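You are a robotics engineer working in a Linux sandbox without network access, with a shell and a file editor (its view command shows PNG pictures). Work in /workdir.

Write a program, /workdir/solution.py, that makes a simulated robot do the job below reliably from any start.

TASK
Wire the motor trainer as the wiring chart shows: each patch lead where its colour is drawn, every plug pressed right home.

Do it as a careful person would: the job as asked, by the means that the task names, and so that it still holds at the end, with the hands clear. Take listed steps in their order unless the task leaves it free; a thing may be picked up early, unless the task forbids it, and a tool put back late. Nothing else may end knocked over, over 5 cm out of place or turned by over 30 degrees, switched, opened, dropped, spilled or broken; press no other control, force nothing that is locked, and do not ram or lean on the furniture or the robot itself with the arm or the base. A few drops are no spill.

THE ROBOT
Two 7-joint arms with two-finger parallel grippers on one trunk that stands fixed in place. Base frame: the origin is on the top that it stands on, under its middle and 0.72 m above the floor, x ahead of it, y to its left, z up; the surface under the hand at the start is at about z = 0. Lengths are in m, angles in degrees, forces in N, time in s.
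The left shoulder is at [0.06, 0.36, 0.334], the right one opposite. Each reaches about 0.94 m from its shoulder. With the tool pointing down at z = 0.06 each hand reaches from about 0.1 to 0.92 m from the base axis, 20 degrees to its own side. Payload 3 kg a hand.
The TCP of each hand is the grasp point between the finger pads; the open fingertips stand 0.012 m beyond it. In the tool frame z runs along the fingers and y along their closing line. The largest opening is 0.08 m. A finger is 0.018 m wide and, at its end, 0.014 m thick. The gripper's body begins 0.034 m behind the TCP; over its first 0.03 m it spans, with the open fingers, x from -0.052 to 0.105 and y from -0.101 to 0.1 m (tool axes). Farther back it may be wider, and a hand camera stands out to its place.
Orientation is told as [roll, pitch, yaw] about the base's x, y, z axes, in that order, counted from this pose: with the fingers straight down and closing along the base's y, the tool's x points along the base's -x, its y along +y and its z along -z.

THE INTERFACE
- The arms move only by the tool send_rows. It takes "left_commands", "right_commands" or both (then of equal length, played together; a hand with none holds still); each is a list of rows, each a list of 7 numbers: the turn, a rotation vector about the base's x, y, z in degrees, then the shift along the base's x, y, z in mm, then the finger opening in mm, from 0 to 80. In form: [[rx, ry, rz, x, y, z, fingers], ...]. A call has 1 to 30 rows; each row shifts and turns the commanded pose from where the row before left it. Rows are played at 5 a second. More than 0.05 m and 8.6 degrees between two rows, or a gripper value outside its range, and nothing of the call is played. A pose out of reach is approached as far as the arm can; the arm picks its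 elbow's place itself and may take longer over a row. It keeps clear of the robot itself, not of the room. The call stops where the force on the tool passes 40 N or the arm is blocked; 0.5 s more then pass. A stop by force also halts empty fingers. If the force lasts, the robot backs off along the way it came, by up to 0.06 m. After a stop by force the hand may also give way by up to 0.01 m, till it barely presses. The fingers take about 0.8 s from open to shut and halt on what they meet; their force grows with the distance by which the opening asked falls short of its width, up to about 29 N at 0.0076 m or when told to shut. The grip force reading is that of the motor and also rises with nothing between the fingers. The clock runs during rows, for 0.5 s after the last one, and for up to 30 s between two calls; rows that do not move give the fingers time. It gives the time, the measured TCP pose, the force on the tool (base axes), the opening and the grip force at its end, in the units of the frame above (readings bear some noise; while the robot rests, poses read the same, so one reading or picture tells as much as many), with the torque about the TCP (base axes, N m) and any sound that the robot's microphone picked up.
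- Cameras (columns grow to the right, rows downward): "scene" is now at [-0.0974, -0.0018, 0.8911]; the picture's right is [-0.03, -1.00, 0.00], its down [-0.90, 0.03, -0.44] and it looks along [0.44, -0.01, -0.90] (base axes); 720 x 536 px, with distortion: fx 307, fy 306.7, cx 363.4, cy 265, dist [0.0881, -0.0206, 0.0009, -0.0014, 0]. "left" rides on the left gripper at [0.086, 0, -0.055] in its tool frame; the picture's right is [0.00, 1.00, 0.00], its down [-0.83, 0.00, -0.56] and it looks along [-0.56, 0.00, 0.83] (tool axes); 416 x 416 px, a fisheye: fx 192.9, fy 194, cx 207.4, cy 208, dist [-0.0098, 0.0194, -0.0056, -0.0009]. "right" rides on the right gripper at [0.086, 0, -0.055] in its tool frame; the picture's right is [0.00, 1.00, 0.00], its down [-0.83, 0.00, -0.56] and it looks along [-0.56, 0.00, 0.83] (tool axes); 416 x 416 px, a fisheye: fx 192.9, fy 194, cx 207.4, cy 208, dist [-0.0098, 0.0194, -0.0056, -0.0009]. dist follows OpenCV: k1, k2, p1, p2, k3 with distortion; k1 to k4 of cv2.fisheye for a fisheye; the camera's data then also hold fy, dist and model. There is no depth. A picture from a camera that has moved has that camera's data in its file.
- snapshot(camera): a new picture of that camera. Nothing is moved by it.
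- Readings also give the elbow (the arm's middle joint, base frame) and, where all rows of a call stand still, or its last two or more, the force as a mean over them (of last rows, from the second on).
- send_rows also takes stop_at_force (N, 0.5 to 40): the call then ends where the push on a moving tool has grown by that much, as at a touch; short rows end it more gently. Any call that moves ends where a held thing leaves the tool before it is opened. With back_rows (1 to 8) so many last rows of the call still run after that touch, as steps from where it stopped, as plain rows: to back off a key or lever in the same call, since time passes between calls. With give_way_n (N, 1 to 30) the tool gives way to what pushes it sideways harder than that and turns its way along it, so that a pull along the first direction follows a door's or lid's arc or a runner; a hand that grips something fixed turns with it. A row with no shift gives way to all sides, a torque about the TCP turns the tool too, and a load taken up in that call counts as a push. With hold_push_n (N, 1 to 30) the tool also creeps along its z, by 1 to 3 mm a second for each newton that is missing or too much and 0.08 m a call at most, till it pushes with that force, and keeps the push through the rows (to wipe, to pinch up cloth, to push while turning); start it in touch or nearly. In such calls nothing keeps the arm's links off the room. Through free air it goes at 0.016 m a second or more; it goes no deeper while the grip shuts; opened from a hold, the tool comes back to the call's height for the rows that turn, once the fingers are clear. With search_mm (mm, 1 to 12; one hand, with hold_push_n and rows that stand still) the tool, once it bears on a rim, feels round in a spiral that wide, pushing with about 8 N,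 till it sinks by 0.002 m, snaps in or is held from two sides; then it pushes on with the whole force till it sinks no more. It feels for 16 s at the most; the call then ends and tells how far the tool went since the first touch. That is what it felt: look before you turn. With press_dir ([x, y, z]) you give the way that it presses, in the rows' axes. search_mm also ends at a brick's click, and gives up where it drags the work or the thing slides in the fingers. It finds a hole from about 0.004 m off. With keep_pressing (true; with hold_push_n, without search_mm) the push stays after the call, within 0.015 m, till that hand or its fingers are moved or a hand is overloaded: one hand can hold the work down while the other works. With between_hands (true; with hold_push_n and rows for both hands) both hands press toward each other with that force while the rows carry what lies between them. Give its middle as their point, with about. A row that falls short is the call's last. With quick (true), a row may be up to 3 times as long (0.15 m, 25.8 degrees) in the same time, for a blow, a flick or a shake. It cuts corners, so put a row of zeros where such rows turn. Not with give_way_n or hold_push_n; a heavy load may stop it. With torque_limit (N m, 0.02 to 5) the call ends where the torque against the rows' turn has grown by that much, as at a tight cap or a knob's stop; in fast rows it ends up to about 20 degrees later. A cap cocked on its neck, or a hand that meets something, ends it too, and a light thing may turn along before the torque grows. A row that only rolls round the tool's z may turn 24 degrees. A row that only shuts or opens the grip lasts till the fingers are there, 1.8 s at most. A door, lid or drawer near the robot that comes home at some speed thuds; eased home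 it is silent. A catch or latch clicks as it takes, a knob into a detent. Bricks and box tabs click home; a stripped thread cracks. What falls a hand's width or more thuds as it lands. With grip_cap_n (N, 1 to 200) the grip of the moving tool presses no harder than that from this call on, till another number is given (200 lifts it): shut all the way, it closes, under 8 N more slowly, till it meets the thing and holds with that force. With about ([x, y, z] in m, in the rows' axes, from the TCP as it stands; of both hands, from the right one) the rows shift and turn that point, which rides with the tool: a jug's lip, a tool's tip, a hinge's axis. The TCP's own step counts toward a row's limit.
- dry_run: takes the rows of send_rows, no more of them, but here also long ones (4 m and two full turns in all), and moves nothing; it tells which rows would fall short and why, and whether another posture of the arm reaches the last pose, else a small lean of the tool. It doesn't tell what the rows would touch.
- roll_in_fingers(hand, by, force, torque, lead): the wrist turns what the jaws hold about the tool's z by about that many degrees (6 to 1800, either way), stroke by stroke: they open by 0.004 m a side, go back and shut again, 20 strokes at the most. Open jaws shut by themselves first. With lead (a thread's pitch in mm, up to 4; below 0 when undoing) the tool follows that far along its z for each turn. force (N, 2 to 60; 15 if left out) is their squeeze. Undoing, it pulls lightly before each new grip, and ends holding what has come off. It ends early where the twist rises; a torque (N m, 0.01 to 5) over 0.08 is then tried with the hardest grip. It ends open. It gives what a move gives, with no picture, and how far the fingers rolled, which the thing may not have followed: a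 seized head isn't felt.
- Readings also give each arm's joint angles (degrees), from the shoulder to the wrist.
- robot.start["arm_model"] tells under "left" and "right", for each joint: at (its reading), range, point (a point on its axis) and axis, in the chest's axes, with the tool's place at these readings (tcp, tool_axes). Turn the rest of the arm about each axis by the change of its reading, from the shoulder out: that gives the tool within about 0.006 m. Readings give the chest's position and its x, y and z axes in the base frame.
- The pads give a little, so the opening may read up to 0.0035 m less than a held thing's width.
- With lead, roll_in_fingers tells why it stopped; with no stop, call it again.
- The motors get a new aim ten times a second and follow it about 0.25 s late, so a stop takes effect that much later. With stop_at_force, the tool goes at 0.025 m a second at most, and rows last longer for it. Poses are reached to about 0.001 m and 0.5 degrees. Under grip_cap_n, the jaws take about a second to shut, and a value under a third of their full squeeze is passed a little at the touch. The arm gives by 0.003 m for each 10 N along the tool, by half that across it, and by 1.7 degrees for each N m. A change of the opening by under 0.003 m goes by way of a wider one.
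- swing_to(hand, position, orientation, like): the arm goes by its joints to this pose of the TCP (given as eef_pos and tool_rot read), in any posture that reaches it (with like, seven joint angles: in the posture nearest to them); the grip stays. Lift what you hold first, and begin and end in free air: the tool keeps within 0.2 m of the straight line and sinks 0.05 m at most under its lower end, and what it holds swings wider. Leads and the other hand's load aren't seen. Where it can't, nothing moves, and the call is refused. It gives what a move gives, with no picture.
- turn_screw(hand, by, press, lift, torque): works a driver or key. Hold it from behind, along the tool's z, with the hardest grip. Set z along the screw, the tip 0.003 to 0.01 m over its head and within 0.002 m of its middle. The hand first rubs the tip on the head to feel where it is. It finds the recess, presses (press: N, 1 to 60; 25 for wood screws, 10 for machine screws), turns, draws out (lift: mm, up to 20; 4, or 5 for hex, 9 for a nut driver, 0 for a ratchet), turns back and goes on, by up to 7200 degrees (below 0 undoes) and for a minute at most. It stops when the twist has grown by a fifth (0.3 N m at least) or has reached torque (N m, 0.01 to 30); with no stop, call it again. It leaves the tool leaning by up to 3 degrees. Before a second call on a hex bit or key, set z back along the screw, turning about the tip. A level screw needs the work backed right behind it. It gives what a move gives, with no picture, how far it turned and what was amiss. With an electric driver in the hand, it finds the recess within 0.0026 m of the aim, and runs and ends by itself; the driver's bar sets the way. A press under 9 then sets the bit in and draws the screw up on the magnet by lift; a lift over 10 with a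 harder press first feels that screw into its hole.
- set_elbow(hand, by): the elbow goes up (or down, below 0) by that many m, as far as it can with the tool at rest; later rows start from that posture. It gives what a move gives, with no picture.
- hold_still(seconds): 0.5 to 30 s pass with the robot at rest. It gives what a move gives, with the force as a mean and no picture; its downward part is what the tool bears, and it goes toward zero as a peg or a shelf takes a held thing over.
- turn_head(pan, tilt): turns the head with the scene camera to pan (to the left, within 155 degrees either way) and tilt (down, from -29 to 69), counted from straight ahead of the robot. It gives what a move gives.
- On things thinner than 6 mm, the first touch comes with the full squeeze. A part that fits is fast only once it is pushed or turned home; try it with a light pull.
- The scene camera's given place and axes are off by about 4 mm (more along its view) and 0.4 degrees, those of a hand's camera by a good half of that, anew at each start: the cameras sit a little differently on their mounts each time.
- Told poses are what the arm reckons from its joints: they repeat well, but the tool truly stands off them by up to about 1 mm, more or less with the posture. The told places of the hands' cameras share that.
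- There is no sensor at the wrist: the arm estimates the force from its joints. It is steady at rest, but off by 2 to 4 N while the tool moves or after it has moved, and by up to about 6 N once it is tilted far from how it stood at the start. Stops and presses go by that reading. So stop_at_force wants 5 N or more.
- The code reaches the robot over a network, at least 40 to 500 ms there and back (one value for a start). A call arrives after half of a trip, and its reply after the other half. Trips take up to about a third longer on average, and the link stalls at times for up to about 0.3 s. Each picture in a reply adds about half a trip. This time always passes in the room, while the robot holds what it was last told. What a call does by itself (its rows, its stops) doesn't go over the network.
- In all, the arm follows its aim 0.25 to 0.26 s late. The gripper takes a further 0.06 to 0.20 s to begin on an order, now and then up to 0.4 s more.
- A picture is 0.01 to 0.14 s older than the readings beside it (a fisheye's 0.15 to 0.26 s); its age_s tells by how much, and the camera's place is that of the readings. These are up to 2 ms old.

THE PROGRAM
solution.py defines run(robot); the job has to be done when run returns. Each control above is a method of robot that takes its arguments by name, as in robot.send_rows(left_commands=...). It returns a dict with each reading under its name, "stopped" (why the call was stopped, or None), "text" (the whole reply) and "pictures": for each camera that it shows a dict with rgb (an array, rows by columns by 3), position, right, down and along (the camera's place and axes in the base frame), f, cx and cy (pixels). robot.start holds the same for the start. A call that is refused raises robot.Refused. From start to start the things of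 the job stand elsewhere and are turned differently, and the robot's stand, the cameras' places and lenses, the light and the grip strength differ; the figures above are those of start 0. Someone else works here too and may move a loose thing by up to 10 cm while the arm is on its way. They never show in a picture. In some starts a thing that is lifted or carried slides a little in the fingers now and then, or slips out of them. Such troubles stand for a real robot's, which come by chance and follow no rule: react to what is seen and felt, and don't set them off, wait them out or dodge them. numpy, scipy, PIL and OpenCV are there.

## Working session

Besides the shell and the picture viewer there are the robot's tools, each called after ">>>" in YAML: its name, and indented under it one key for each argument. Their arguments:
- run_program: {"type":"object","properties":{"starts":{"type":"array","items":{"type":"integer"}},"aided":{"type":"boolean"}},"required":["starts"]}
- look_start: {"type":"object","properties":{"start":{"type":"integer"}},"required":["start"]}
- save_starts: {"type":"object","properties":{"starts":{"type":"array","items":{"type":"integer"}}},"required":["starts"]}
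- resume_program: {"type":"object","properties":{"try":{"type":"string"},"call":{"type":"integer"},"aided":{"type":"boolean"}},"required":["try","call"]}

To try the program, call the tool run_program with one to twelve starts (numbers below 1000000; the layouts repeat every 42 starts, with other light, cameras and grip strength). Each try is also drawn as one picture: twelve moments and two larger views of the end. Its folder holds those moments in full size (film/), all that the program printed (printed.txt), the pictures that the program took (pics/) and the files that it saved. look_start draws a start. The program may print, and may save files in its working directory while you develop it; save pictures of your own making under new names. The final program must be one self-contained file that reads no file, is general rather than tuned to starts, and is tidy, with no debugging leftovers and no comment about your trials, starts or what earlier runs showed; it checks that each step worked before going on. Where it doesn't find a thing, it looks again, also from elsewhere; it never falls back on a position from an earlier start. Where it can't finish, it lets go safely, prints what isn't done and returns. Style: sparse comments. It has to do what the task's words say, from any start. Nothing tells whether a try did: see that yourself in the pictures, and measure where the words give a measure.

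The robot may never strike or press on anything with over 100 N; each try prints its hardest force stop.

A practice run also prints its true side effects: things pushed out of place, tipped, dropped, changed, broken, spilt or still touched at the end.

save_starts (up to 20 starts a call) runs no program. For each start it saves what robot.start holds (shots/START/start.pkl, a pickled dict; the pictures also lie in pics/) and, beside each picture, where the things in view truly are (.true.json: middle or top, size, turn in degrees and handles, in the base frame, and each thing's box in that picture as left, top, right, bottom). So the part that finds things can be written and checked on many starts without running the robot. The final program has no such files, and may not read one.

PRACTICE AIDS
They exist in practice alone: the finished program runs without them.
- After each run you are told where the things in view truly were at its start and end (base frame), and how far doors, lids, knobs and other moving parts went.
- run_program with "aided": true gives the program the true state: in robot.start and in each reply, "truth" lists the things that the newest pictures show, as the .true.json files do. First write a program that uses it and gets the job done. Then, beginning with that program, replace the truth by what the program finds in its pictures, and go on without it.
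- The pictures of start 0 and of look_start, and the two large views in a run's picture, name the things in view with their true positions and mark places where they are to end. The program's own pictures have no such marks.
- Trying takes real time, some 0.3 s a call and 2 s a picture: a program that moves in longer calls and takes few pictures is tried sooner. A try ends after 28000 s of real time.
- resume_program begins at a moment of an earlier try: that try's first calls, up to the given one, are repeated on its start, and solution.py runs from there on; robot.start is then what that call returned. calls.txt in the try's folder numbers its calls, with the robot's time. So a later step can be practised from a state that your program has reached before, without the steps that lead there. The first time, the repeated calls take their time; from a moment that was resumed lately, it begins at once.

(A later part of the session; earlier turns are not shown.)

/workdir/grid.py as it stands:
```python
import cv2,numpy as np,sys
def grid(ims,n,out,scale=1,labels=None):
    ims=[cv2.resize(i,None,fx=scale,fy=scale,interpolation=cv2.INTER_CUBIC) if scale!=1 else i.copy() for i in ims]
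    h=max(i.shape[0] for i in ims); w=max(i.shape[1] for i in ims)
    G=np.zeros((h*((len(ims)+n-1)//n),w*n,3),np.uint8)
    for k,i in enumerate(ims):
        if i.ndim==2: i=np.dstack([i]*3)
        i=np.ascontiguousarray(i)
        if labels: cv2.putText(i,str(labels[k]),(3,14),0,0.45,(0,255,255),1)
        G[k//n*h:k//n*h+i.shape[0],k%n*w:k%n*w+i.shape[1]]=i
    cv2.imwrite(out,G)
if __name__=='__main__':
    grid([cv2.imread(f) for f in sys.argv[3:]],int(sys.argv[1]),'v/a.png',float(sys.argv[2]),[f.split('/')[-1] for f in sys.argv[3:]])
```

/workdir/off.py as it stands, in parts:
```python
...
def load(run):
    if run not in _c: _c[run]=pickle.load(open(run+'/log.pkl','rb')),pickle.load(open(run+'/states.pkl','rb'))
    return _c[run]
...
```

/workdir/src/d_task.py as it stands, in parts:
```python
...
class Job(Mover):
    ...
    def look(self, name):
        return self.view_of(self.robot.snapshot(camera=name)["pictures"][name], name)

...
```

>>> run_program:
  starts: [10,23,27,16,8,2]

```text
start 10: the program ran to its end; ended at 919 s after 559 calls; force stops 0; side effects: none; picture: runs/021_start10/film.png
truly, at the start (base frame, m): red patch lead middle [0.274, 0.161, 0.003]; red banana plug middle [0.213, 0.14, 0.006], turned -107.0 degrees; red banana plug middle [0.204, 0.112, 0.006], turned -107.0 degrees; black patch lead middle [0.322, 0.242, 0.003]; black banana plug middle [0.229, 0.248, 0.006], turned -85.0 degrees; black banana plug middle [0.232, 0.218, 0.006], turned -85.0 degrees; yellow patch lead middle [0.385, 0.367, 0.003]; yellow banana plug middle [0.293, 0.353, 0.006], turned -73.0 degrees; yellow banana plug middle [0.302, 0.325, 0.006], turned -73.0 degrees; blue patch lead middle [0.267, -0.122, 0.003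]; blue banana plug middle [0.184, -0.078, 0.006], turned -100.0 degrees; blue banana plug middle [0.179, -0.108, 0.006], turned -100.0 degrees; green patch lead middle [0.485, -0.186, 0.003]; green banana plug middle [0.392, -0.204, 0.006], turned -65.0 degrees; green banana plug middle [0.405, -0.231, 0.006], turned -65.0 degrees; orange patch lead middle [0.321, -0.319, 0.002]
truly, at the end (base frame, m): red patch lead middle [0.472, 0.058, 0.074]; red banana plug middle [0.425, 0.042, 0.045], turned -122.0 degrees; red banana plug middle [0.425, 0.098, 0.045], turned -167.0 degrees; black patch lead middle [0.387, 0.079, 0.068]; black banana plug middle [0.381, 0.042, 0.048], turned 98.0 degrees; black banana plug middle [0.387, 0.098, 0.045], turned 165.0 degrees; yellow patch lead middle [0.354, 0.055, 0.057]; yellow banana plug middle [0.4, 0.174, 0.017], turned 44.0 degrees; yellow banana plug middle [0.329, 0.042, 0.045], turned 122.0 degrees; blue patch lead middle [0.366, -0.006, 0.055]; blue banana plug middle [0.403, -0.002, 0.045], turned 112.0 degrees; blue banana plug middle [0.337, -0.064, 0.045], turned 30.0 degrees; green patch lead middle [0.379, -0.017, 0.093]; green banana plug middle [0.381, -0.064, 0.045], turned 167.0 degrees; green banana plug middle [0.355, -0.002, 0.045], turned 30.0 degrees; orange patch lead middle [0.321, -0.319, 0.002]
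the fingers met something beside the red plug
no room to take the green plug
the left arm did not get where it was sent
the left arm did not get where it was sent
the left arm did not get where it was sent
the left arm did not get where it was sent
the left arm did not get where it was sent
ect() if name not in pressed]
                              ~~~~~~~~~~~~^^
  File "solution.py", line 1075, in inspect
    proud += [name] * (fit.max() > fit[:4].max() + 0.06)
             ~~~~~~~^~~~~~~~~~~~~~~~~~~~~~~~~~~~~~~~~~~~
TypeError: can't multiply sequence by non-int of type 'numpy.bool'

start 23: the program ran to its end; ended at 1103 s after 552 calls; force stops 0; side effects: none; picture: runs/021_start23/film.png
truly, at the start (base frame, m): red patch lead middle [0.288, 0.196, 0.003]; red banana plug middle [0.194, 0.195, 0.006], turned -80.0 degrees; red banana plug middle [0.199, 0.166, 0.006], turned -80.0 degrees; black patch lead middle [0.468, 0.242, 0.003]; black banana plug middle [0.393, 0.277, 0.006], turned -116.0 degrees; black banana plug middle [0.38, 0.25, 0.006], turned -116.0 degrees; yellow patch lead middle [0.464, 0.416, 0.002]; yellow banana plug middle [0.382, 0.371, 0.006], turned -53.0 degrees; yellow banana plug middle [0.4, 0.348, 0.006], turned -53.0 degrees; blue patch lead middle [0.29, -0.118, 0.003]; blue banana plug middle [0.198, -0.104, 0.006], turned -69.0 degrees; blue banana plug middle [0.209, -0.132, 0.006], turned -69.0 degrees; green patch lead middle [0.455, -0.197, 0.003]; green banana plug middle [0.363, -0.209, 0.006], turned -74.0 degrees; green banana plug middle [0.371, -0.238, 0.006], turned -74.0 degrees; orange patch lead middle [0.329, -0.257, 0.002]
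truly, at the end (base frame, m): red patch lead middle [0.438, 0.078, 0.062]; red banana plug middle [0.425, 0.042, 0.045], turned 62.0 degrees; red banana plug middle [0.425, 0.098, 0.045], turned 165.0 degrees; black patch lead middle [0.37, 0.093, 0.058]; black banana plug middle [0.387, 0.098, 0.045], turned 165.0 degrees; black banana plug middle [0.381, 0.042, 0.048], turned 118.0 degrees; yellow patch lead middle [0.321, 0.071, 0.06]; yellow banana plug middle [0.329, 0.042, 0.045], turned 8.0 degrees; yellow banana plug middle [0.329, 0.098, 0.049], turned 178.0 degrees; blue patch lead middle [0.363, -0.011, 0.055]; blue banana plug middle [0.403, -0.002, 0.045], turned 125.0 degrees; blue banana plug middle [0.337, -0.064, 0.045], turned 30.0 degrees; green patch lead middle [0.388, -0.037, 0.064]; green banana plug middle [0.381, -0.064, 0.045], turned 33.0 degrees; green banana plug middle [0.355, -0.002, 0.045], turned 67.0 degrees; orange patch lead middle [0.296, 0.053, 0.063]
the fingers met something beside the red plug
no place to lay the red plug
ect() if name not in pressed]
                              ~~~~~~~~~~~~^^
  File "solution.py", line 1075, in inspect
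    proud += [name] * (fit.max() > fit[:4].max() + 0.06)
             ~~~~~~~^~~~~~~~~~~~~~~~~~~~~~~~~~~~~~~~~~~~
TypeError: can't multiply sequence by non-int of type 'numpy.bool'

start 27: the program ran to its end; ended at 234 s after 119 calls; force stops 0; side effects: none; picture: runs/021_start27/film.png
truly, at the start (base frame, m): red patch lead middle [0.223, 0.244, 0.003]; red banana plug middle [0.129, 0.242, 0.006], turned -79.0 degrees; red banana plug middle [0.135, 0.213, 0.006], turned -79.0 degrees; black patch lead middle [0.304, 0.273, 0.004]; black banana plug middle [0.211, 0.275, 0.006], turned -82.0 degrees; black banana plug middle [0.214, 0.245, 0.006], turned -81.0 degrees; yellow patch lead middle [0.366, 0.354, 0.003]; yellow banana plug middle [0.273, 0.366, 0.006], turned -89.0 degrees; yellow banana plug middle [0.274, 0.336, 0.006], turned -89.0 degrees; blue patch lead middle [0.181, -0.015, 0.003]; blue banana plug middle [0.117, 0.042, 0.006], turned -86.0 degrees; blue banana plug middle [0.119, 0.012, 0.006], turned -86.0 degrees; green patch lead middle [0.182, -0.093, 0.003]; green banana plug middle [0.088, -0.1, 0.006], turned -72.0 degrees; green banana plug middle [0.097, -0.129, 0.006], turned -72.0 degrees; orange patch lead middle [0.355, -0.305, 0.002]
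truly, at the end (base frame, m): red patch lead middle [0.223, 0.244, 0.003]; red banana plug middle [0.129, 0.241, 0.006], turned -79.0 degrees; red banana plug middle [0.134, 0.213, 0.006], turned -81.0 degrees; black patch lead middle [0.304, 0.273, 0.004]; black banana plug middle [0.211, 0.275, 0.006], turned -82.0 degrees; black banana plug middle [0.214, 0.246, 0.006], turned -81.0 degrees; yellow patch lead middle [0.366, 0.354, 0.003]; yellow banana plug middle [0.273, 0.366, 0.006], turned -89.0 degrees; yellow banana plug middle [0.274, 0.336, 0.006], turned -89.0 degrees; blue patch lead middle [0.18, -0.015, 0.003]; blue banana plug middle [0.117, 0.042, 0.006], turned -86.0 degrees; blue banana plug middle [0.119, 0.012, 0.006], turned -85.0 degrees; green patch lead middle [0.147, -0.093, 0.004]; green banana plug middle [0.043, -0.11, 0.006], turned -65.0 degrees; green banana plug middle [0.144, -0.2, 0.006], turned 0.0 degrees; orange patch lead middle [0.355, -0.305, 0.002]
the right arm did not get where it was sent
no blue plug can be taken
the right arm did not get where it was sent
the fingers met something beside the black plug
the left arm did not get where it was sent
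no orange plug can be taken
no red plug can be taken
no blue plug can be taken
no black plug can be taken
no yellow plug can be taken
no green plug can be taken
no orange plug can be taken
no red plug can be taken
no yellow plug can be taken
no green plug can be taken
no blue plug can be taken
no orange plug can be taken
no black plug can be taken
no red plug can be taken
no yellow plug can be taken
no green plug can be taken
no blue plug can be taken
no orange plug can be taken
no black plug can be taken
no red plug can be taken
no yellow plug can be taken
no green plug can be taken
no blue plug can be taken
no orange plug can be taken
no black plug can be taken
Not done: the red lead does not join +12 and V+.
Not done: the orange lead does not join COUNT and ENC.
Not done: the yellow lead does not join IN and PWM.
Not done: the green lead does not join M1 and B.
Not done: the blue lead does not join A and M2.
Not done: the black lead does not join 0 V and GND.

start 16: the program ran to its end; ended at 16 s after 7 calls; force stops 0; side effects: none; picture: runs/021_start16/film.png
truly, at the start (base frame, m): red patch lead middle [0.377, 0.243, 0.003]; red banana plug middle [0.283, 0.251, 0.006], turned -85.0 degrees; red banana plug middle [0.286, 0.221, 0.006], turned -85.0 degrees; black patch lead middle [0.243, 0.262, 0.003]; black banana plug middle [0.154, 0.261, 0.006], turned -92.0 degrees; black banana plug middle [0.153, 0.231, 0.006], turned -92.0 degrees; yellow patch lead middle [0.309, 0.352, 0.003]; yellow banana plug middle [0.216, 0.358, 0.006], turned -85.0 degrees; yellow banana plug middle [0.218, 0.329, 0.006], turned -85.0 degrees; blue patch lead middle [0.24, -0.012, 0.007]; blue banana plug middle [0.173, 0.017, 0.006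], turned -58.0 degrees; blue banana plug middle [0.189, -0.009, 0.006], turned -58.0 degrees; green patch lead middle [0.306, -0.076, 0.003]; green banana plug middle [0.211, -0.079, 0.006], turned -67.0 degrees; green banana plug middle [0.223, -0.106, 0.006], turned -67.0 degrees; orange patch lead middle [0.284, -0.22, 0.002]
truly, at the end (base frame, m): red patch lead middle [0.377, 0.243, 0.003]; red banana plug middle [0.283, 0.251, 0.006], turned -85.0 degrees; red banana plug middle [0.286, 0.221, 0.006], turned -85.0 degrees; black patch lead middle [0.243, 0.262, 0.003]; black banana plug middle [0.154, 0.261, 0.006], turned -92.0 degrees; black banana plug middle [0.153, 0.231, 0.006], turned -92.0 degrees; yellow patch lead middle [0.309, 0.352, 0.003]; yellow banana plug middle [0.216, 0.358, 0.006], turned -85.0 degrees; yellow banana plug middle [0.218, 0.329, 0.006], turned -85.0 degrees; blue patch lead middle [0.24, -0.012, 0.007]; blue banana plug middle [0.173, 0.017, 0.006], turned -58.0 degrees; blue banana plug middle [0.189, -0.009, 0.006], turned -58.0 degrees; green patch lead middle [0.306, -0.076, 0.003]; green banana plug middle [0.211, -0.079, 0.006], turned -67.0 degrees; green banana plug middle [0.223, -0.106, 0.006], turned -67.0 degrees; orange patch lead middle [0.284, -0.22, 0.002]
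ile "solution.py", line 894, in settle
    self.send(hand, [[0] * 6 + [1000 * self.opening[hand]]])
    ~~~~~~~~~^^^^^^^^^^^^^^^^^^^^^^^^^^^^^^^^^^^^^^^^^^^^^^^
  File "solution.py", line 854, in send
    raise Trouble(str(refusal))
<run_path>.Trouble: 80.10000000000001 is not a number from 0 to 80

start 8: the program ran to its end; ended at 893 s after 518 calls; force stops 0; side effects: none; picture: runs/021_start8/film.png
truly, at the start (base frame, m): red patch lead middle [0.225, 0.068, 0.006]; red banana plug middle [0.165, 0.075, 0.006], turned -129.0 degrees; red banana plug middle [0.146, 0.052, 0.006], turned -129.0 degrees; black patch lead middle [0.295, 0.19, 0.003]; black banana plug middle [0.205, 0.217, 0.006], turned -97.0 degrees; black banana plug middle [0.202, 0.187, 0.006], turned -97.0 degrees; yellow patch lead middle [0.28, 0.258, 0.003]; yellow banana plug middle [0.215, 0.325, 0.006], turned -127.0 degrees; yellow banana plug middle [0.197, 0.301, 0.006], turned -127.0 degrees; blue patch lead middle [0.224, -0.078, 0.003]; blue banana plug middle [0.15, -0.027, 0.006], turned -87.0 degrees; blue banana plug middle [0.152, -0.057, 0.006], turned -87.0 degrees; green patch lead middle [0.259, -0.217, 0.003]; green banana plug middle [0.171, -0.184, 0.006], turned -101.0 degrees; green banana plug middle [0.166, -0.214, 0.006], turned -101.0 degrees; orange patch lead middle [0.419, -0.402, 0.002]
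truly, at the end (base frame, m): red patch lead middle [0.452, 0.108, 0.081]; red banana plug middle [0.425, 0.098, 0.047], turned -147.0 degrees; red banana plug middle [0.425, 0.042, 0.045], turned -74.0 degrees; black patch lead middle [0.39, 0.073, 0.059]; black banana plug middle [0.381, 0.042, 0.045], turned 80.0 degrees; black banana plug middle [0.387, 0.098, 0.045], turned 150.0 degrees; yellow patch lead middle [0.284, 0.248, 0.003]; yellow banana plug middle [0.213, 0.329, 0.006], turned -130.0 degrees; yellow banana plug middle [0.187, 0.217, 0.006], turned -89.0 degrees; blue patch lead middle [0.362, -0.043, 0.062]; blue banana plug middle [0.403, -0.002, 0.045], turned -150.0 degrees; blue banana plug middle [0.337, -0.064, 0.045], turned -25.0 degrees; green patch lead middle [0.259, -0.217, 0.003]; green banana plug middle [0.171, -0.184, 0.006], turned -101.0 degrees; green banana plug middle [0.166, -0.214, 0.006], turned -101.0 degrees; orange patch lead middle [0.35, 0.006, 0.087]
the left arm did not get where it was sent
no room to take the yellow plug
no room to take the orange plug
the left arm did not get where it was sent
no room to take the yellow plug
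the left arm did not get where it was sent
no room to take the yellow plug
the left arm did not get where it was sent
the right arm did not get where it was sent
the left arm did not get where it was sent
the right arm did not get where it was sent
ect() if name not in pressed]
                              ~~~~~~~~~~~~^^
  File "solution.py", line 1075, in inspect
    proud += [name] * (fit.max() > fit[:4].max() + 0.06)
             ~~~~~~~^~~~~~~~~~~~~~~~~~~~~~~~~~~~~~~~~~~~
TypeError: can't multiply sequence by non-int of type 'numpy.bool'

start 2: the program ran to its end; ended at 1133 s after 691 calls; force stops 0; side effects: none; picture: runs/021_start2/film.png
truly, at the start (base frame, m): red patch lead middle [0.325, 0.203, 0.003]; red banana plug middle [0.23, 0.202, 0.006], turned -74.0 degrees; red banana plug middle [0.238, 0.173, 0.006], turned -74.0 degrees; black patch lead middle [0.438, 0.288, 0.005]; black banana plug middle [0.347, 0.26, 0.006], turned -63.0 degrees; black banana plug middle [0.364, 0.233, 0.006], turned -65.0 degrees; yellow patch lead middle [0.494, 0.303, 0.004]; yellow banana plug middle [0.419, 0.361, 0.006], turned -123.0 degrees; yellow banana plug middle [0.403, 0.32, 0.006], turned -110.0 degrees; blue patch lead middle [0.436, -0.159, 0.004]; blue banana plug middle [0.346, -0.135, 0.006], turned -95.0 degrees; blue banana plug middle [0.343, -0.164, 0.006], turned -96.0 degrees; green patch lead middle [0.459, -0.173, 0.006]; green banana plug middle [0.375, -0.214, 0.006], turned -60.0 degrees; green banana plug middle [0.394, -0.241, 0.006], turned -51.0 degrees; orange patch lead middle [0.345, -0.242, 0.002]
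truly, at the end (base frame, m): red patch lead middle [0.423, 0.076, 0.059]; red banana plug middle [0.425, 0.042, 0.045], turned 89.0 degrees; red banana plug middle [0.425, 0.098, 0.045], turned 164.0 degrees; black patch lead middle [0.388, 0.075, 0.066]; black banana plug middle [0.387, 0.098, 0.045], turned -147.0 degrees; black banana plug middle [0.381, 0.042, 0.045], turned 48.0 degrees; yellow patch lead middle [0.359, 0.078, 0.06]; yellow banana plug middle [0.329, 0.098, 0.046], turned -148.0 degrees; yellow banana plug middle [0.329, 0.042, 0.049], turned 60.0 degrees; blue patch lead middle [0.439, -0.065, 0.05]; blue banana plug middle [0.409, -0.031, 0.042], turned 164.0 degrees; blue banana plug middle [0.492, -0.004, 0.015], turned -74.0 degrees; green patch lead middle [0.355, -0.036, 0.07]; green banana plug middle [0.381, -0.064, 0.045], turned -77.0 degrees; green banana plug middle [0.355, -0.002, 0.045], turned 76.0 degrees; orange patch lead middle [0.335, -0.014, 0.054]
the left arm did not get where it was sent
the green plug has turned in the fingers
the green plug has turned in the fingers
the green plug has turned in the fingers
no green plug can be taken
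ect() if name not in pressed]
                              ~~~~~~~~~~~~^^
  File "solution.py", line 1075, in inspect
    proud += [name] * (fit.max() > fit[:4].max() + 0.06)
             ~~~~~~~^~~~~~~~~~~~~~~~~~~~~~~~~~~~~~~~~~~~
TypeError: can't multiply sequence by non-int of type 'numpy.bool'
```

```bash
cd /workdir; for s in 10 23 8 2; do echo "== $s"; grep -e '=====' -e '] short' -e TROUBLE -e 'insert>press  *[lr]' runs/021_start$s/trace.txt | sed -e 's/ [0-9]*s [0-9]*r\]/]/' -e 's/    */ /g' | cut -c1-95 | awk '/=====/{printf "\n%s %s", $1,$3; next} /TROUBLE/{printf " !%s", substr($0,index($0,"TROUBLE")+8,28); next} /short/{gsub(/\[ */,"[");gsub(/  */," "); printf " %s", substr($0,index($0,"short")+6); next} {printf " SEARCH"}'; echo; done
```

```text
== 10

[38] red [0.0007 0. 0.0143] False SEARCH
[76] red !the fingers met something be
[89] red
[110] red [0.0006 0.0004 -0.0012] True
[144] blue [-0.0007 -0.0011 0.0008] True
[185] blue
[205] blue [0.0002 -0.0006 0.0155] False SEARCH
[243] black [0.0003 0.0008 0.0007] True
[283] black [0.0005 -0.0006 0.0033] True [0.0006 -0.0006 0.0025] 0
[318] green !no room to take the green pl
[331] yellow [0.0001 0.0013 -0.0005] True
[371] yellow [0.0001 0.0001 0.0155] False SEARCH
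[410] orange !the left arm did not get whe
[424] green [-0. -0.0004 0.004 ] True [-0.0002 -0.0002 0.0014] 0
[466] green [-0.0001 0.0006 -0.0003] True
[507] orange !the left arm did not get whe
[515] orange !the left arm did not get whe
[525] orange !the left arm did not get whe
[535] orange !the left arm did not get whe
== 23

[38] blue [0.0008 0.0003 0.0004] True
[79] blue [-0.0009 -0.0009 0.0016] True [-0.0009 -0.0008 0.0016] 0
[116] red [-0.0001 -0.0008 0.0013] True [-0.0001 -0.0008 0.0013] 0
[157] red !the fingers met something be
[170] red !no place to lay the red plug !no place to lay the red plug
[187] red [0.0006 0.0002 -0.001 ] True
[223] green [-0.0008 -0.0006 0.0012] True [-0.0008 -0.0006 0.0012] 0
[262] green [-0.0002 -0.0001 0.0143] False SEARCH [0.0003 -0.0013 0.0033] 0 [-0.0004 -0.001 0.0007] True
[306] black [0.0005 -0.0001 0.0001] True
[343] black [0.0002 -0.0001 0.0022] True [0.0002 0. 0.0017] 0
[386] orange [0.0007 -0.0006 -0.001 ] True
[425] orange [0.0002 -0.0006 0.0033] False [0.0005 -0.0005 0.0031] 0 [0.0005 -0.0004 0.0037] False [0.0006 -0.0007 0.0032] 1
[467] yellow [0.0009 0.0006 0.0031] False [0.0012 0.0006 0.0026] 1
[505] yellow [0.0007 0.0004 -0.0007] True
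== 8

[38] black [0.0009 0.0008 0.0001] True
[75] black [0.0004 0.0006 0.001 ] True [0.0003 0.0006 0.001 ] 0
[112] red [0.001 0.0002 0.0156] False SEARCH [-0.0008 0.0016 0.0013] 1
[152] red
[172] red [0.0002 0.0004 -0.0002] True
[206] blue [0.0005 0.0004 0. ] True
[243] blue [0.0003 0.0011 -0.0008] True
[281] green !the left arm did not get whe
[289] yellow !no room to take the yellow p
[304] orange [0.0001 -0.0001 -0.0011] True
[344] orange !no room to take the orange p
[356] orange [-0.0003 0.0002 -0.0008] True
[394] green !the left arm did not get whe
[407] yellow !no room to take the yellow p
[422] green !the left arm did not get whe
[432] yellow !no room to take the yellow p
[446] green !the left arm did not get whe
[455] yellow !the right arm did not get wh
[470] green !the left arm did not get whe
[479] yellow !the right arm did not get wh !the right arm did not get wh
== 2

[38] blue [0.0002 -0.0001 0.0007] True
[78] blue [-0.0007 -0.0008 0.0026] True [-0.0008 -0.0006 0.0025] 0
[113] red [0.0002 -0.0005 0.0173] False SEARCH [-0.0006 -0.0013 0.0019] 0
[155] red [-0.0006 0.0007 -0.0002] True
[190] orange [-0.0001 0.0004 -0.0015] True
[229] orange [0.0004 0.0004 -0.0012] True
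[266] yellow [0.0009 -0.0003 0.0017] False [0.0006 -0.0002 -0.0015] 1
[306] yellow !the left arm did not get whe
[340] yellow [-0.0007 -0.0006 0.0034] True [-0.0005 -0.0006 0.003 ] 0
[379] black [0.0005 0.0005 -0.002 ] True
[416] black [0.0005 -0.0006 0.0003] True
[454] green !the green plug has turned in !no place to lay the green pl
[479] green !the green plug has turned in !no place to lay the green pl
[531] green !the green plug has turned in !no place to lay the green pl
[565] green !no green plug can be taken
[601] green [0.0005 -0.0001 0.0012] True [0.0005 -0.0001 0.0012] 0
[639] green [-0.001 -0.0009 0.0047] False [-0.001 -0.001 0.0042] 0 [-0.0012 -0.0009 0.0013] True [-0.0012 -0.0009 0.0013] 0
```

```bash
cd /workdir && cat > lg.py <<'EOF'
# lg.py "run:n1,n2.. run2:n.." ncols scale : first snapshot at or after each call number
import sys,pickle,numpy as np
from grid import *
ims=[];lb=[]
for part in sys.argv[1].split():
    run,ns=part.split(':'); L=pickle.load(open('runs/'+run.replace('_','_start')+'/log.pkl','rb'))
    for n in ns.split(','):
        t,c,r=next((l for l in L if l[2]['n']>=int(n)),L[-1])[:3]; im=r['pictures'][c]['rgb'][...,::-1]
        if c=='scene': im=cv2.resize(im[60:340,220:500],(416,416),interpolation=cv2.INTER_CUBIC)
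        ims.append(im); lb.append(f"{run} {r['n']} {t} {c[0]}")
grid(ims,int(sys.argv[2]) if len(sys.argv)>2 else 4,'v/a.png',float(sys.argv[3]) if len(sys.argv)>3 else 1,lb)
EOF
python3 lg.py "021_10:282,285 021_23:342,345,466,469 021_2:339,342" 4 1.1
```

```text
(no output)
```

View /workdir/v/a.png

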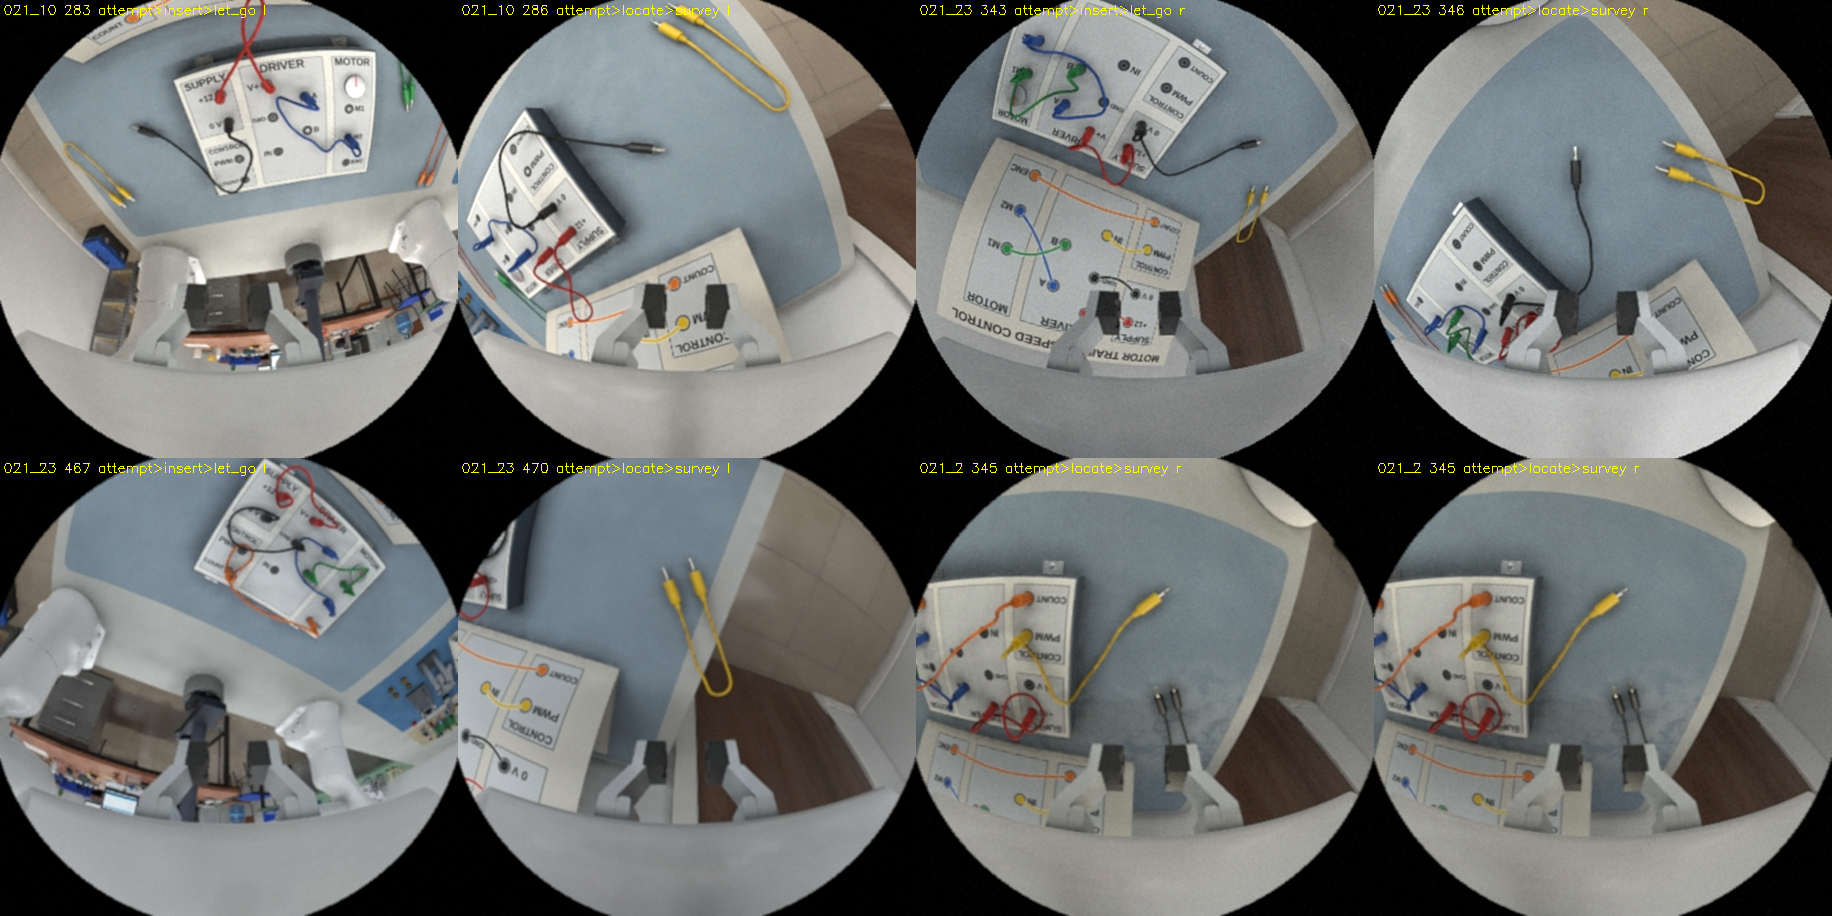

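```bash
cd /workdir; for s in 23 2; do grep -e 'snap.*insert$' -e '] short' runs/021_start$s/trace.txt | cut -c1-22 | tr '\n' ' ' | sed 's/ [0-9]*s [0-9]*r\]//g' ; echo; done
```

```text
[73 snap 14 [74 short [ [109 snap 1 [110 short  [111 short  [150 snap 2 [151 short  [152 short  [217 snap 3 [218 short  [255 snap 3 [256 short  [257 short  [293 snap 4 [294 short  [296 short  [300 snap 4 [301 short  [337 snap 4 [338 short  [379 snap 5 [380 short  [381 short  [419 snap  [420 short [454 snap  [455 short [456 short [460 snap  [461 short [462 short [498 snap [499 shor [500 shor [537 snap [538 shor 
[72 snap 14 [73 short [ [106 snap 1 [107 short  [108 short  [147 snap 2 [148 short  [150 short  [184 snap 2 [185 short  [223 snap 3 [224 short  [260 snap 3 [261 short  [299 snap 4 [300 short  [301 short  [372 snap 5 [373 short  [374 short  [410 snap 5 [411 short  [448 snap 6 [449 short  [632 snap [633 shor [634 shor [668 snap [669 shor [670 shor [674 snap [675 shor [676 shor 
```

```bash
cd /workdir && ls && wc -l src/* dev.py && cat build.sh
```

```text
__pycache__
base.py
build.sh
cal.py
ch.py
col.py
dev.py
e1.py
e2.py
e3.py
e4.py
e5.py
e6.py
e7.py
e8.py
ed.py
grid.py
k1.py
k2.py
kin.py
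lg.py
lib0.py
mont.py
off.py
p1.py
p2.py
pics
runs
shots
solution.py
src
src_v16
start0
t1.py
t10.py
t11.py
t12.py
t2.py
t3.py
t4.py
t5.py
t6.py
t7.py
t8.py
t9.py
tr.sh
tri.py
v
  243 src/a_core.py
  446 src/b_vision.py
  209 src/c_motion.py
  757 src/d_task.py
   91 dev.py
 1746 total
#!/bin/sh
# build.sh [run call]
cd /workdir; cat src/a_core.py src/b_vision.py src/c_motion.py src/d_task.py dev.py > solution.py
if [ -n "$1" ]; then python3 -c "
import pickle,base64,sys
s=pickle.load(open('$1/states.pkl','rb'))[$2]
print('RESUME =',repr(($2,base64.b64encode(s).decode())))" >> solution.py; fi
python3 -m py_compile solution.py
```

```bash
cd /workdir && cat src/a_core.py
```

```text
"""Wires the motor trainer as its chart shows.

The plugs lie flat and have to go in upright: one hand picks a plug up by its
pin, the other takes it over by the body and presses it into its socket.
"""
from collections import namedtuple
from contextlib import suppress
from itertools import product

import cv2
import numpy as np
from scipy.optimize import least_squares, linear_sum_assignment
from scipy.spatial.transform import Rotation

X, Y, Z = np.eye(3)
DOWN = np.diag([-1.0, 1.0, -1.0])
HANDS = ("left", "right")
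OTHER = {"left": "right", "right": "left"}

# The trainer's face, measured from its middle (x away from the robot, y to the left).
SOCKETS = {
    "+12": (0.0601, 0.0780), "0 V": (0.0221, 0.0779), "PWM": (-0.0360, 0.0777),
    "COUNT": (-0.0739, 0.0776), "V+": (0.0603, 0.0220), "GND": (0.0163, 0.0218),
    "IN": (-0.0357, 0.0216), "A": (0.0384, -0.0221), "B": (-0.0095, -0.0222),
    "M1": (0.0167, -0.0841), "M2": (-0.0272, -0.0843), "ENC": (-0.0712, -0.0845),
}
NAMES = list(SOCKETS)
LAYOUT = np.array(list(SOCKETS.values()))
SOCKET_TOP, RING_TOP = 0.035, 0.0365
TRAINER_HALF = np.array([0.098, 0.129, 0.035])
ROTOR = np.array([0.050, -0.092])

# The chart repeats the face, enlarged, on a leaning board.
CHART_LEAN, CHART_SCALE, CHART_MIDDLE, CHART_HEIGHT, CHART_WIDTH = 30.0, 1.4, 0.139, 0.303, 0.424

# Hue and saturation of the leads' colours, with the trainer's face taken as white.
HUES = {"red": (0, 0.66), "orange": (22, 0.68), "yellow": (47, 0.64), "green": (137, 0.52), "blue": (-137, 0.58)}
COLOURS = [*HUES, "black"]

# A plug, measured from the front face of its body.
PIN, BODY, CONE, RADIUS = 0.017, 0.028, 0.008, 0.0055
CORD = 0.27


class Trouble(Exception):
    """A step did not work out."""


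def unit(v):
    v = np.asarray(v, float)
    return v / (np.linalg.norm(v, axis=-1, keepdims=True) + 1e-12)


def norm(v):
    return np.linalg.norm(v, axis=-1)


def turn(axis, degrees):
    return Rotation.from_rotvec(unit(axis) * np.radians(degrees)).as_matrix()


def frame(z, x):
    z = unit(z)
    x = unit(x - z * (x @ z))
    return np.array([x, np.cross(z, x), z]).T


def from_rpy(angles):
    return Rotation.from_euler("xyz", angles, degrees=True).as_matrix() @ DOWN


def angle_between(A, B):
    trace = np.einsum("...ij,...ij->...", A, B)
    return np.degrees(np.arccos(np.clip((trace - 1) / 2, -1, 1)))


def heading(degrees):
    return turn(Z, degrees) @ X


def box_distance(P, low, high):
    d = np.maximum(np.asarray(low) - P, P - np.asarray(high))
    return norm(np.maximum(d, 0)) + np.minimum(d.max(-1), 0)


def post_distance(P, xy, top):
    return np.hypot(norm(P[..., :2] - xy), np.maximum(P[..., 2] - top, 0))


def hand_spheres(gap):
    """Spheres (x, y, z, radius) that fill the gripper, in the tool frame."""
    s = [(x, y, -0.047, 0.013) for x in (-0.008, 0.008) for y in np.linspace(-0.088, 0.088, 11)]
    s += [(0, y, -0.075, 0.031) for y in np.linspace(-0.072, 0.072, 5)]
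    s += [(-0.038, y, z, 0.015) for y in (-0.008, 0.008) for z in (-0.053, -0.078)]
    s += [(0.086, 0, -0.055, 0.021), (0.06, 0, -0.085, 0.014)]
    s += [(0, 0, -0.13, 0.047), (0, 0.055, -0.135, 0.027), (0, -0.055, -0.135, 0.027)]
    for side in (-1, 1):
        s += [(x, side * (gap / 2 + 0.017), -0.026, 0.009) for x in (-0.003, 0.003)]
        s += [(x, side * (gap / 2 + 0.011), -0.011, 0.007) for x in (-0.003, 0.003)]
        s += [(x, side * (gap / 2 + y), z, 0.004)
              for x in (-0.005, 0.005) for y in (0.004, 0.010) for z in (0.0, 0.008)]
    return np.array(s)


class Arm:
    """Kinematics of one arm, for many postures at once."""

    def __init__(self, start, hand):
        model = start["arm_model"][hand]
        chest = np.array(start["chest position"])
        axes = np.array(start["chest axes"])
        self.q0 = np.radians(model["at"])
        self.limits = np.radians(model["range"])
        self.mid = self.limits.mean(1)
        self.half = self.limits[:, 1] - self.mid
        self.points = np.array(model["point"]) @ axes + chest
        self.axes = unit(np.array(model["axis"]) @ axes)
        self.tcp = np.array(model["tcp"]) @ axes + chest
        self.tool = (np.array(model["tool_axes"]) @ axes).T
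        self.cross = np.array([np.cross(np.eye(3), a) for a in self.axes])
        self.inward = -np.sign(self.points[0, 1])
        self.seeds = np.radians([[q1, q2, q3, 140, q5, 40, 0]
                                 for q1, q2, q3 in ((25, 10, 20), (-25, 35, 75))
                                 for q5 in (-70, 10, 100)])

    def fk(self, Q):
        n = len(Q)
        R, t = np.tile(np.eye(3), (n, 1, 1)), np.zeros((n, 3))
        points, axes = np.empty((n, 7, 3)), np.empty((n, 7, 3))
        for i, K in enumerate(self.cross):
            points[:, i] = R @ self.points[i] + t
            axes[:, i] = R @ self.axes[i]
            d = (Q[:, i] - self.q0[i])[:, None, None]
            R = R @ (np.eye(3) + np.sin(d) * K + (1 - np.cos(d)) * (K @ K))
            t = points[:, i] - R @ self.points[i]
        return R @ self.tcp + t, R @ self.tool, points, axes

    def ik(self, p, R, Q, steps=24, relax=True):
        """Postures for poses (p, R) from seeds Q, and their margin to the joint limits in degrees."""
        Q = np.array(Q, float)
        for step in range(steps):
            tcp, tool, points, axes = self.fk(Q)
            z = tool[:, :, 2]
            error = np.hstack([p - tcp, 0.3 * (R[:, :, 2] - z)])
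            J = np.concatenate([np.cross(axes, tcp[:, None] - points),
                                0.3 * np.cross(axes, z[:, None])], 2)[:, :6]
            drift = np.zeros((len(Q), 6))
            if relax and step < steps - 5:
                u = ((Q - self.mid) / self.half)[:, :6]
                drift = -0.8 * u ** 7 - 0.25 * u * [1, 0.3, 1, 0, 0.3, 0]
            rest = error - np.einsum("nij,ni->nj", J, drift)
            G = np.swapaxes(J, 1, 2) @ J + 1e-4 * np.eye(6)
            dq = drift + (J @ np.linalg.solve(G, rest[..., None]))[..., 0]
            dq *= np.minimum(1, 0.4 / (np.abs(dq).max(1, keepdims=True) + 1e-9))
            Q[:, :6] = np.clip(Q[:, :6] + dq, *self.limits[:6].T)
        tcp, tool, _, axes = self.fk(Q)
        have, want = tool[:, :, 0], R[:, :, 0]
        roll = np.arctan2((np.cross(have, want) * axes[:, 6]).sum(1), (have * want).sum(1))
        Q[:, 6] = (Q[:, 6] + roll - self.mid[6] + np.pi) % (2 * np.pi) - np.pi + self.mid[6]
        margin = np.degrees((self.half - np.abs(Q - self.mid)).min(1))
        missed = norm(p - tcp) + 0.3 * norm(R[:, :, 2] - tool[:, :, 2]) > 0.002
        return Q, np.where(missed, -90.0, margin)

    def spheres(self, Q, gap):
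        """Centres and radii of spheres round the gripper and then round the links."""
        tcp, tool, points, axes = self.fk(Q)
        hand = hand_spheres(gap)
        shoulder, elbow, wrist = points[:, 1], points[:, 3], points[:, 5]
        upper, z = unit(points[:, 2] - shoulder), tool[:, :, 2]
        fore = axes[:, 4] * np.sign(((wrist - elbow) * axes[:, 4]).sum(1))[:, None]
        a, b, c = (self.inward * axes[:, i] for i in (1, 3, 5))
        links = [(tcp - 0.18 * z, 0.05), (tcp - 0.24 * z, 0.047), (wrist, 0.055), (wrist + 0.075 * c, 0.054),
                 (wrist - 0.08 * fore + 0.08 * c, 0.04), (wrist - 0.16 * fore + 0.05 * c, 0.05),
                 (wrist - 0.24 * fore, 0.06), (wrist - 0.31 * fore, 0.06), (elbow + 0.055 * b, 0.068),
                 (elbow - 0.05 * b, 0.06), (shoulder + 0.19 * upper, 0.065), (shoulder + 0.1 * upper, 0.067),
                 (shoulder + 0.082 * a + 0.01 * Z, 0.068), (shoulder - 0.07 * a, 0.065)]
        centres = np.concatenate([tcp[:, None] + hand[:, :3] @ np.swapaxes(tool, 1, 2),
                                  np.stack([centre for centre, _ in links], 1)], 1)
        return centres, np.r_[hand[:, 3], [radius for _, radius in links]]

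    def awkwardness(self, Q):
        tcp, _, points, axes = self.fk(Q)
        J = np.concatenate([np.cross(axes, tcp[:, None] - points), 0.3 * axes], 2)
        weakest = np.sqrt(np.abs(np.linalg.eigvalsh(np.swapaxes(J, 1, 2) @ J)[:, 0]))
        margin = np.degrees(self.half - np.abs(Q - self.mid))
        tight = (np.maximum(1 - margin / [30, 30, 30, 18, 30, 35, 25], 0) ** 2).sum(1)
        twisted = np.maximum(np.abs(Q[:, 2]) - 0.5, 0)
        return 2 * tight + np.maximum(1 - weakest / 0.05, 0) * 2 + np.maximum(0.55 - points[:, 3, 2], 0) * 5 + twisted


N_HAND = len(hand_spheres(0))
FINGERS = np.arange(N_HAND) >= N_HAND - 24


class Room:
    """What stands in the arms' way."""

    def __init__(self, bases):
        self.bases = bases
        self.trainer = None
        self.chart = None
        self.filled = {}

    def on_trainer(self, xy, z=SOCKET_TOP):
        xy = np.asarray(xy, float)
        flat = np.concatenate([xy, np.zeros_like(xy[..., :1])], -1)
        return flat @ turn(Z, self.trainer[2]).T + [*self.trainer[:2], z]

    def socket(self, name):
        return self.on_trainer(SOCKETS[name])

    def in_trainer_frame(self, P):
        return (P - [*self.trainer[:2], 0]) @ turn(Z, self.trainer[2])

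    def trainer_distance(self, P):
        return box_distance(self.in_trainer_frame(P), -TRAINER_HALF, TRAINER_HALF)

    def chart_frame(self):
        """The middle of the chart's foot, and its axes: up the face, to the left, out of the face."""
        return np.array([*self.chart[:2], 0]), turn(Z, self.chart[2]) @ turn(Y, CHART_LEAN - 90)

    def chart_distance(self, P):
        foot, axes = self.chart_frame()
        half = CHART_WIDTH / 2
        return box_distance((P - foot) @ axes, (-0.01, -half, -0.2), (CHART_HEIGHT, half, 0))

    def distance(self, P, skip=None):
        """Distance from the fixed things other than the table top."""
        d = np.minimum(0.74 - P[..., 0], box_distance(P, (0.15, -2, -1), (1, -0.45, 0.17)))
        d = np.minimum(d, box_distance(P, (0.5, -2, -1), (1, -0.45, 0.32)))
        d = np.minimum(d, box_distance(P, (-0.06, -0.04, 0), (0.062, 0.04, 0.16)))
        d = np.minimum(d, box_distance(P, (-0.15, -0.035, 0), (0.03, 0.035, 1.0)))
        for base in self.bases:
            d = np.minimum(d, post_distance(P, base[:2], 0.26) - 0.072)
        if self.chart is not None:
            d = np.minimum(d, self.chart_distance(P))
        if self.trainer is not None:
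            d = np.minimum(d, self.trainer_distance(P))
            d = np.minimum(d, post_distance(P, self.on_trainer(ROTOR)[:2], 0.042) - 0.018)
            for name in self.filled:
                if name != skip:
                    d = np.minimum(d, post_distance(P, self.socket(name)[:2], SOCKET_TOP + 0.032) - RADIUS)
        return d
```

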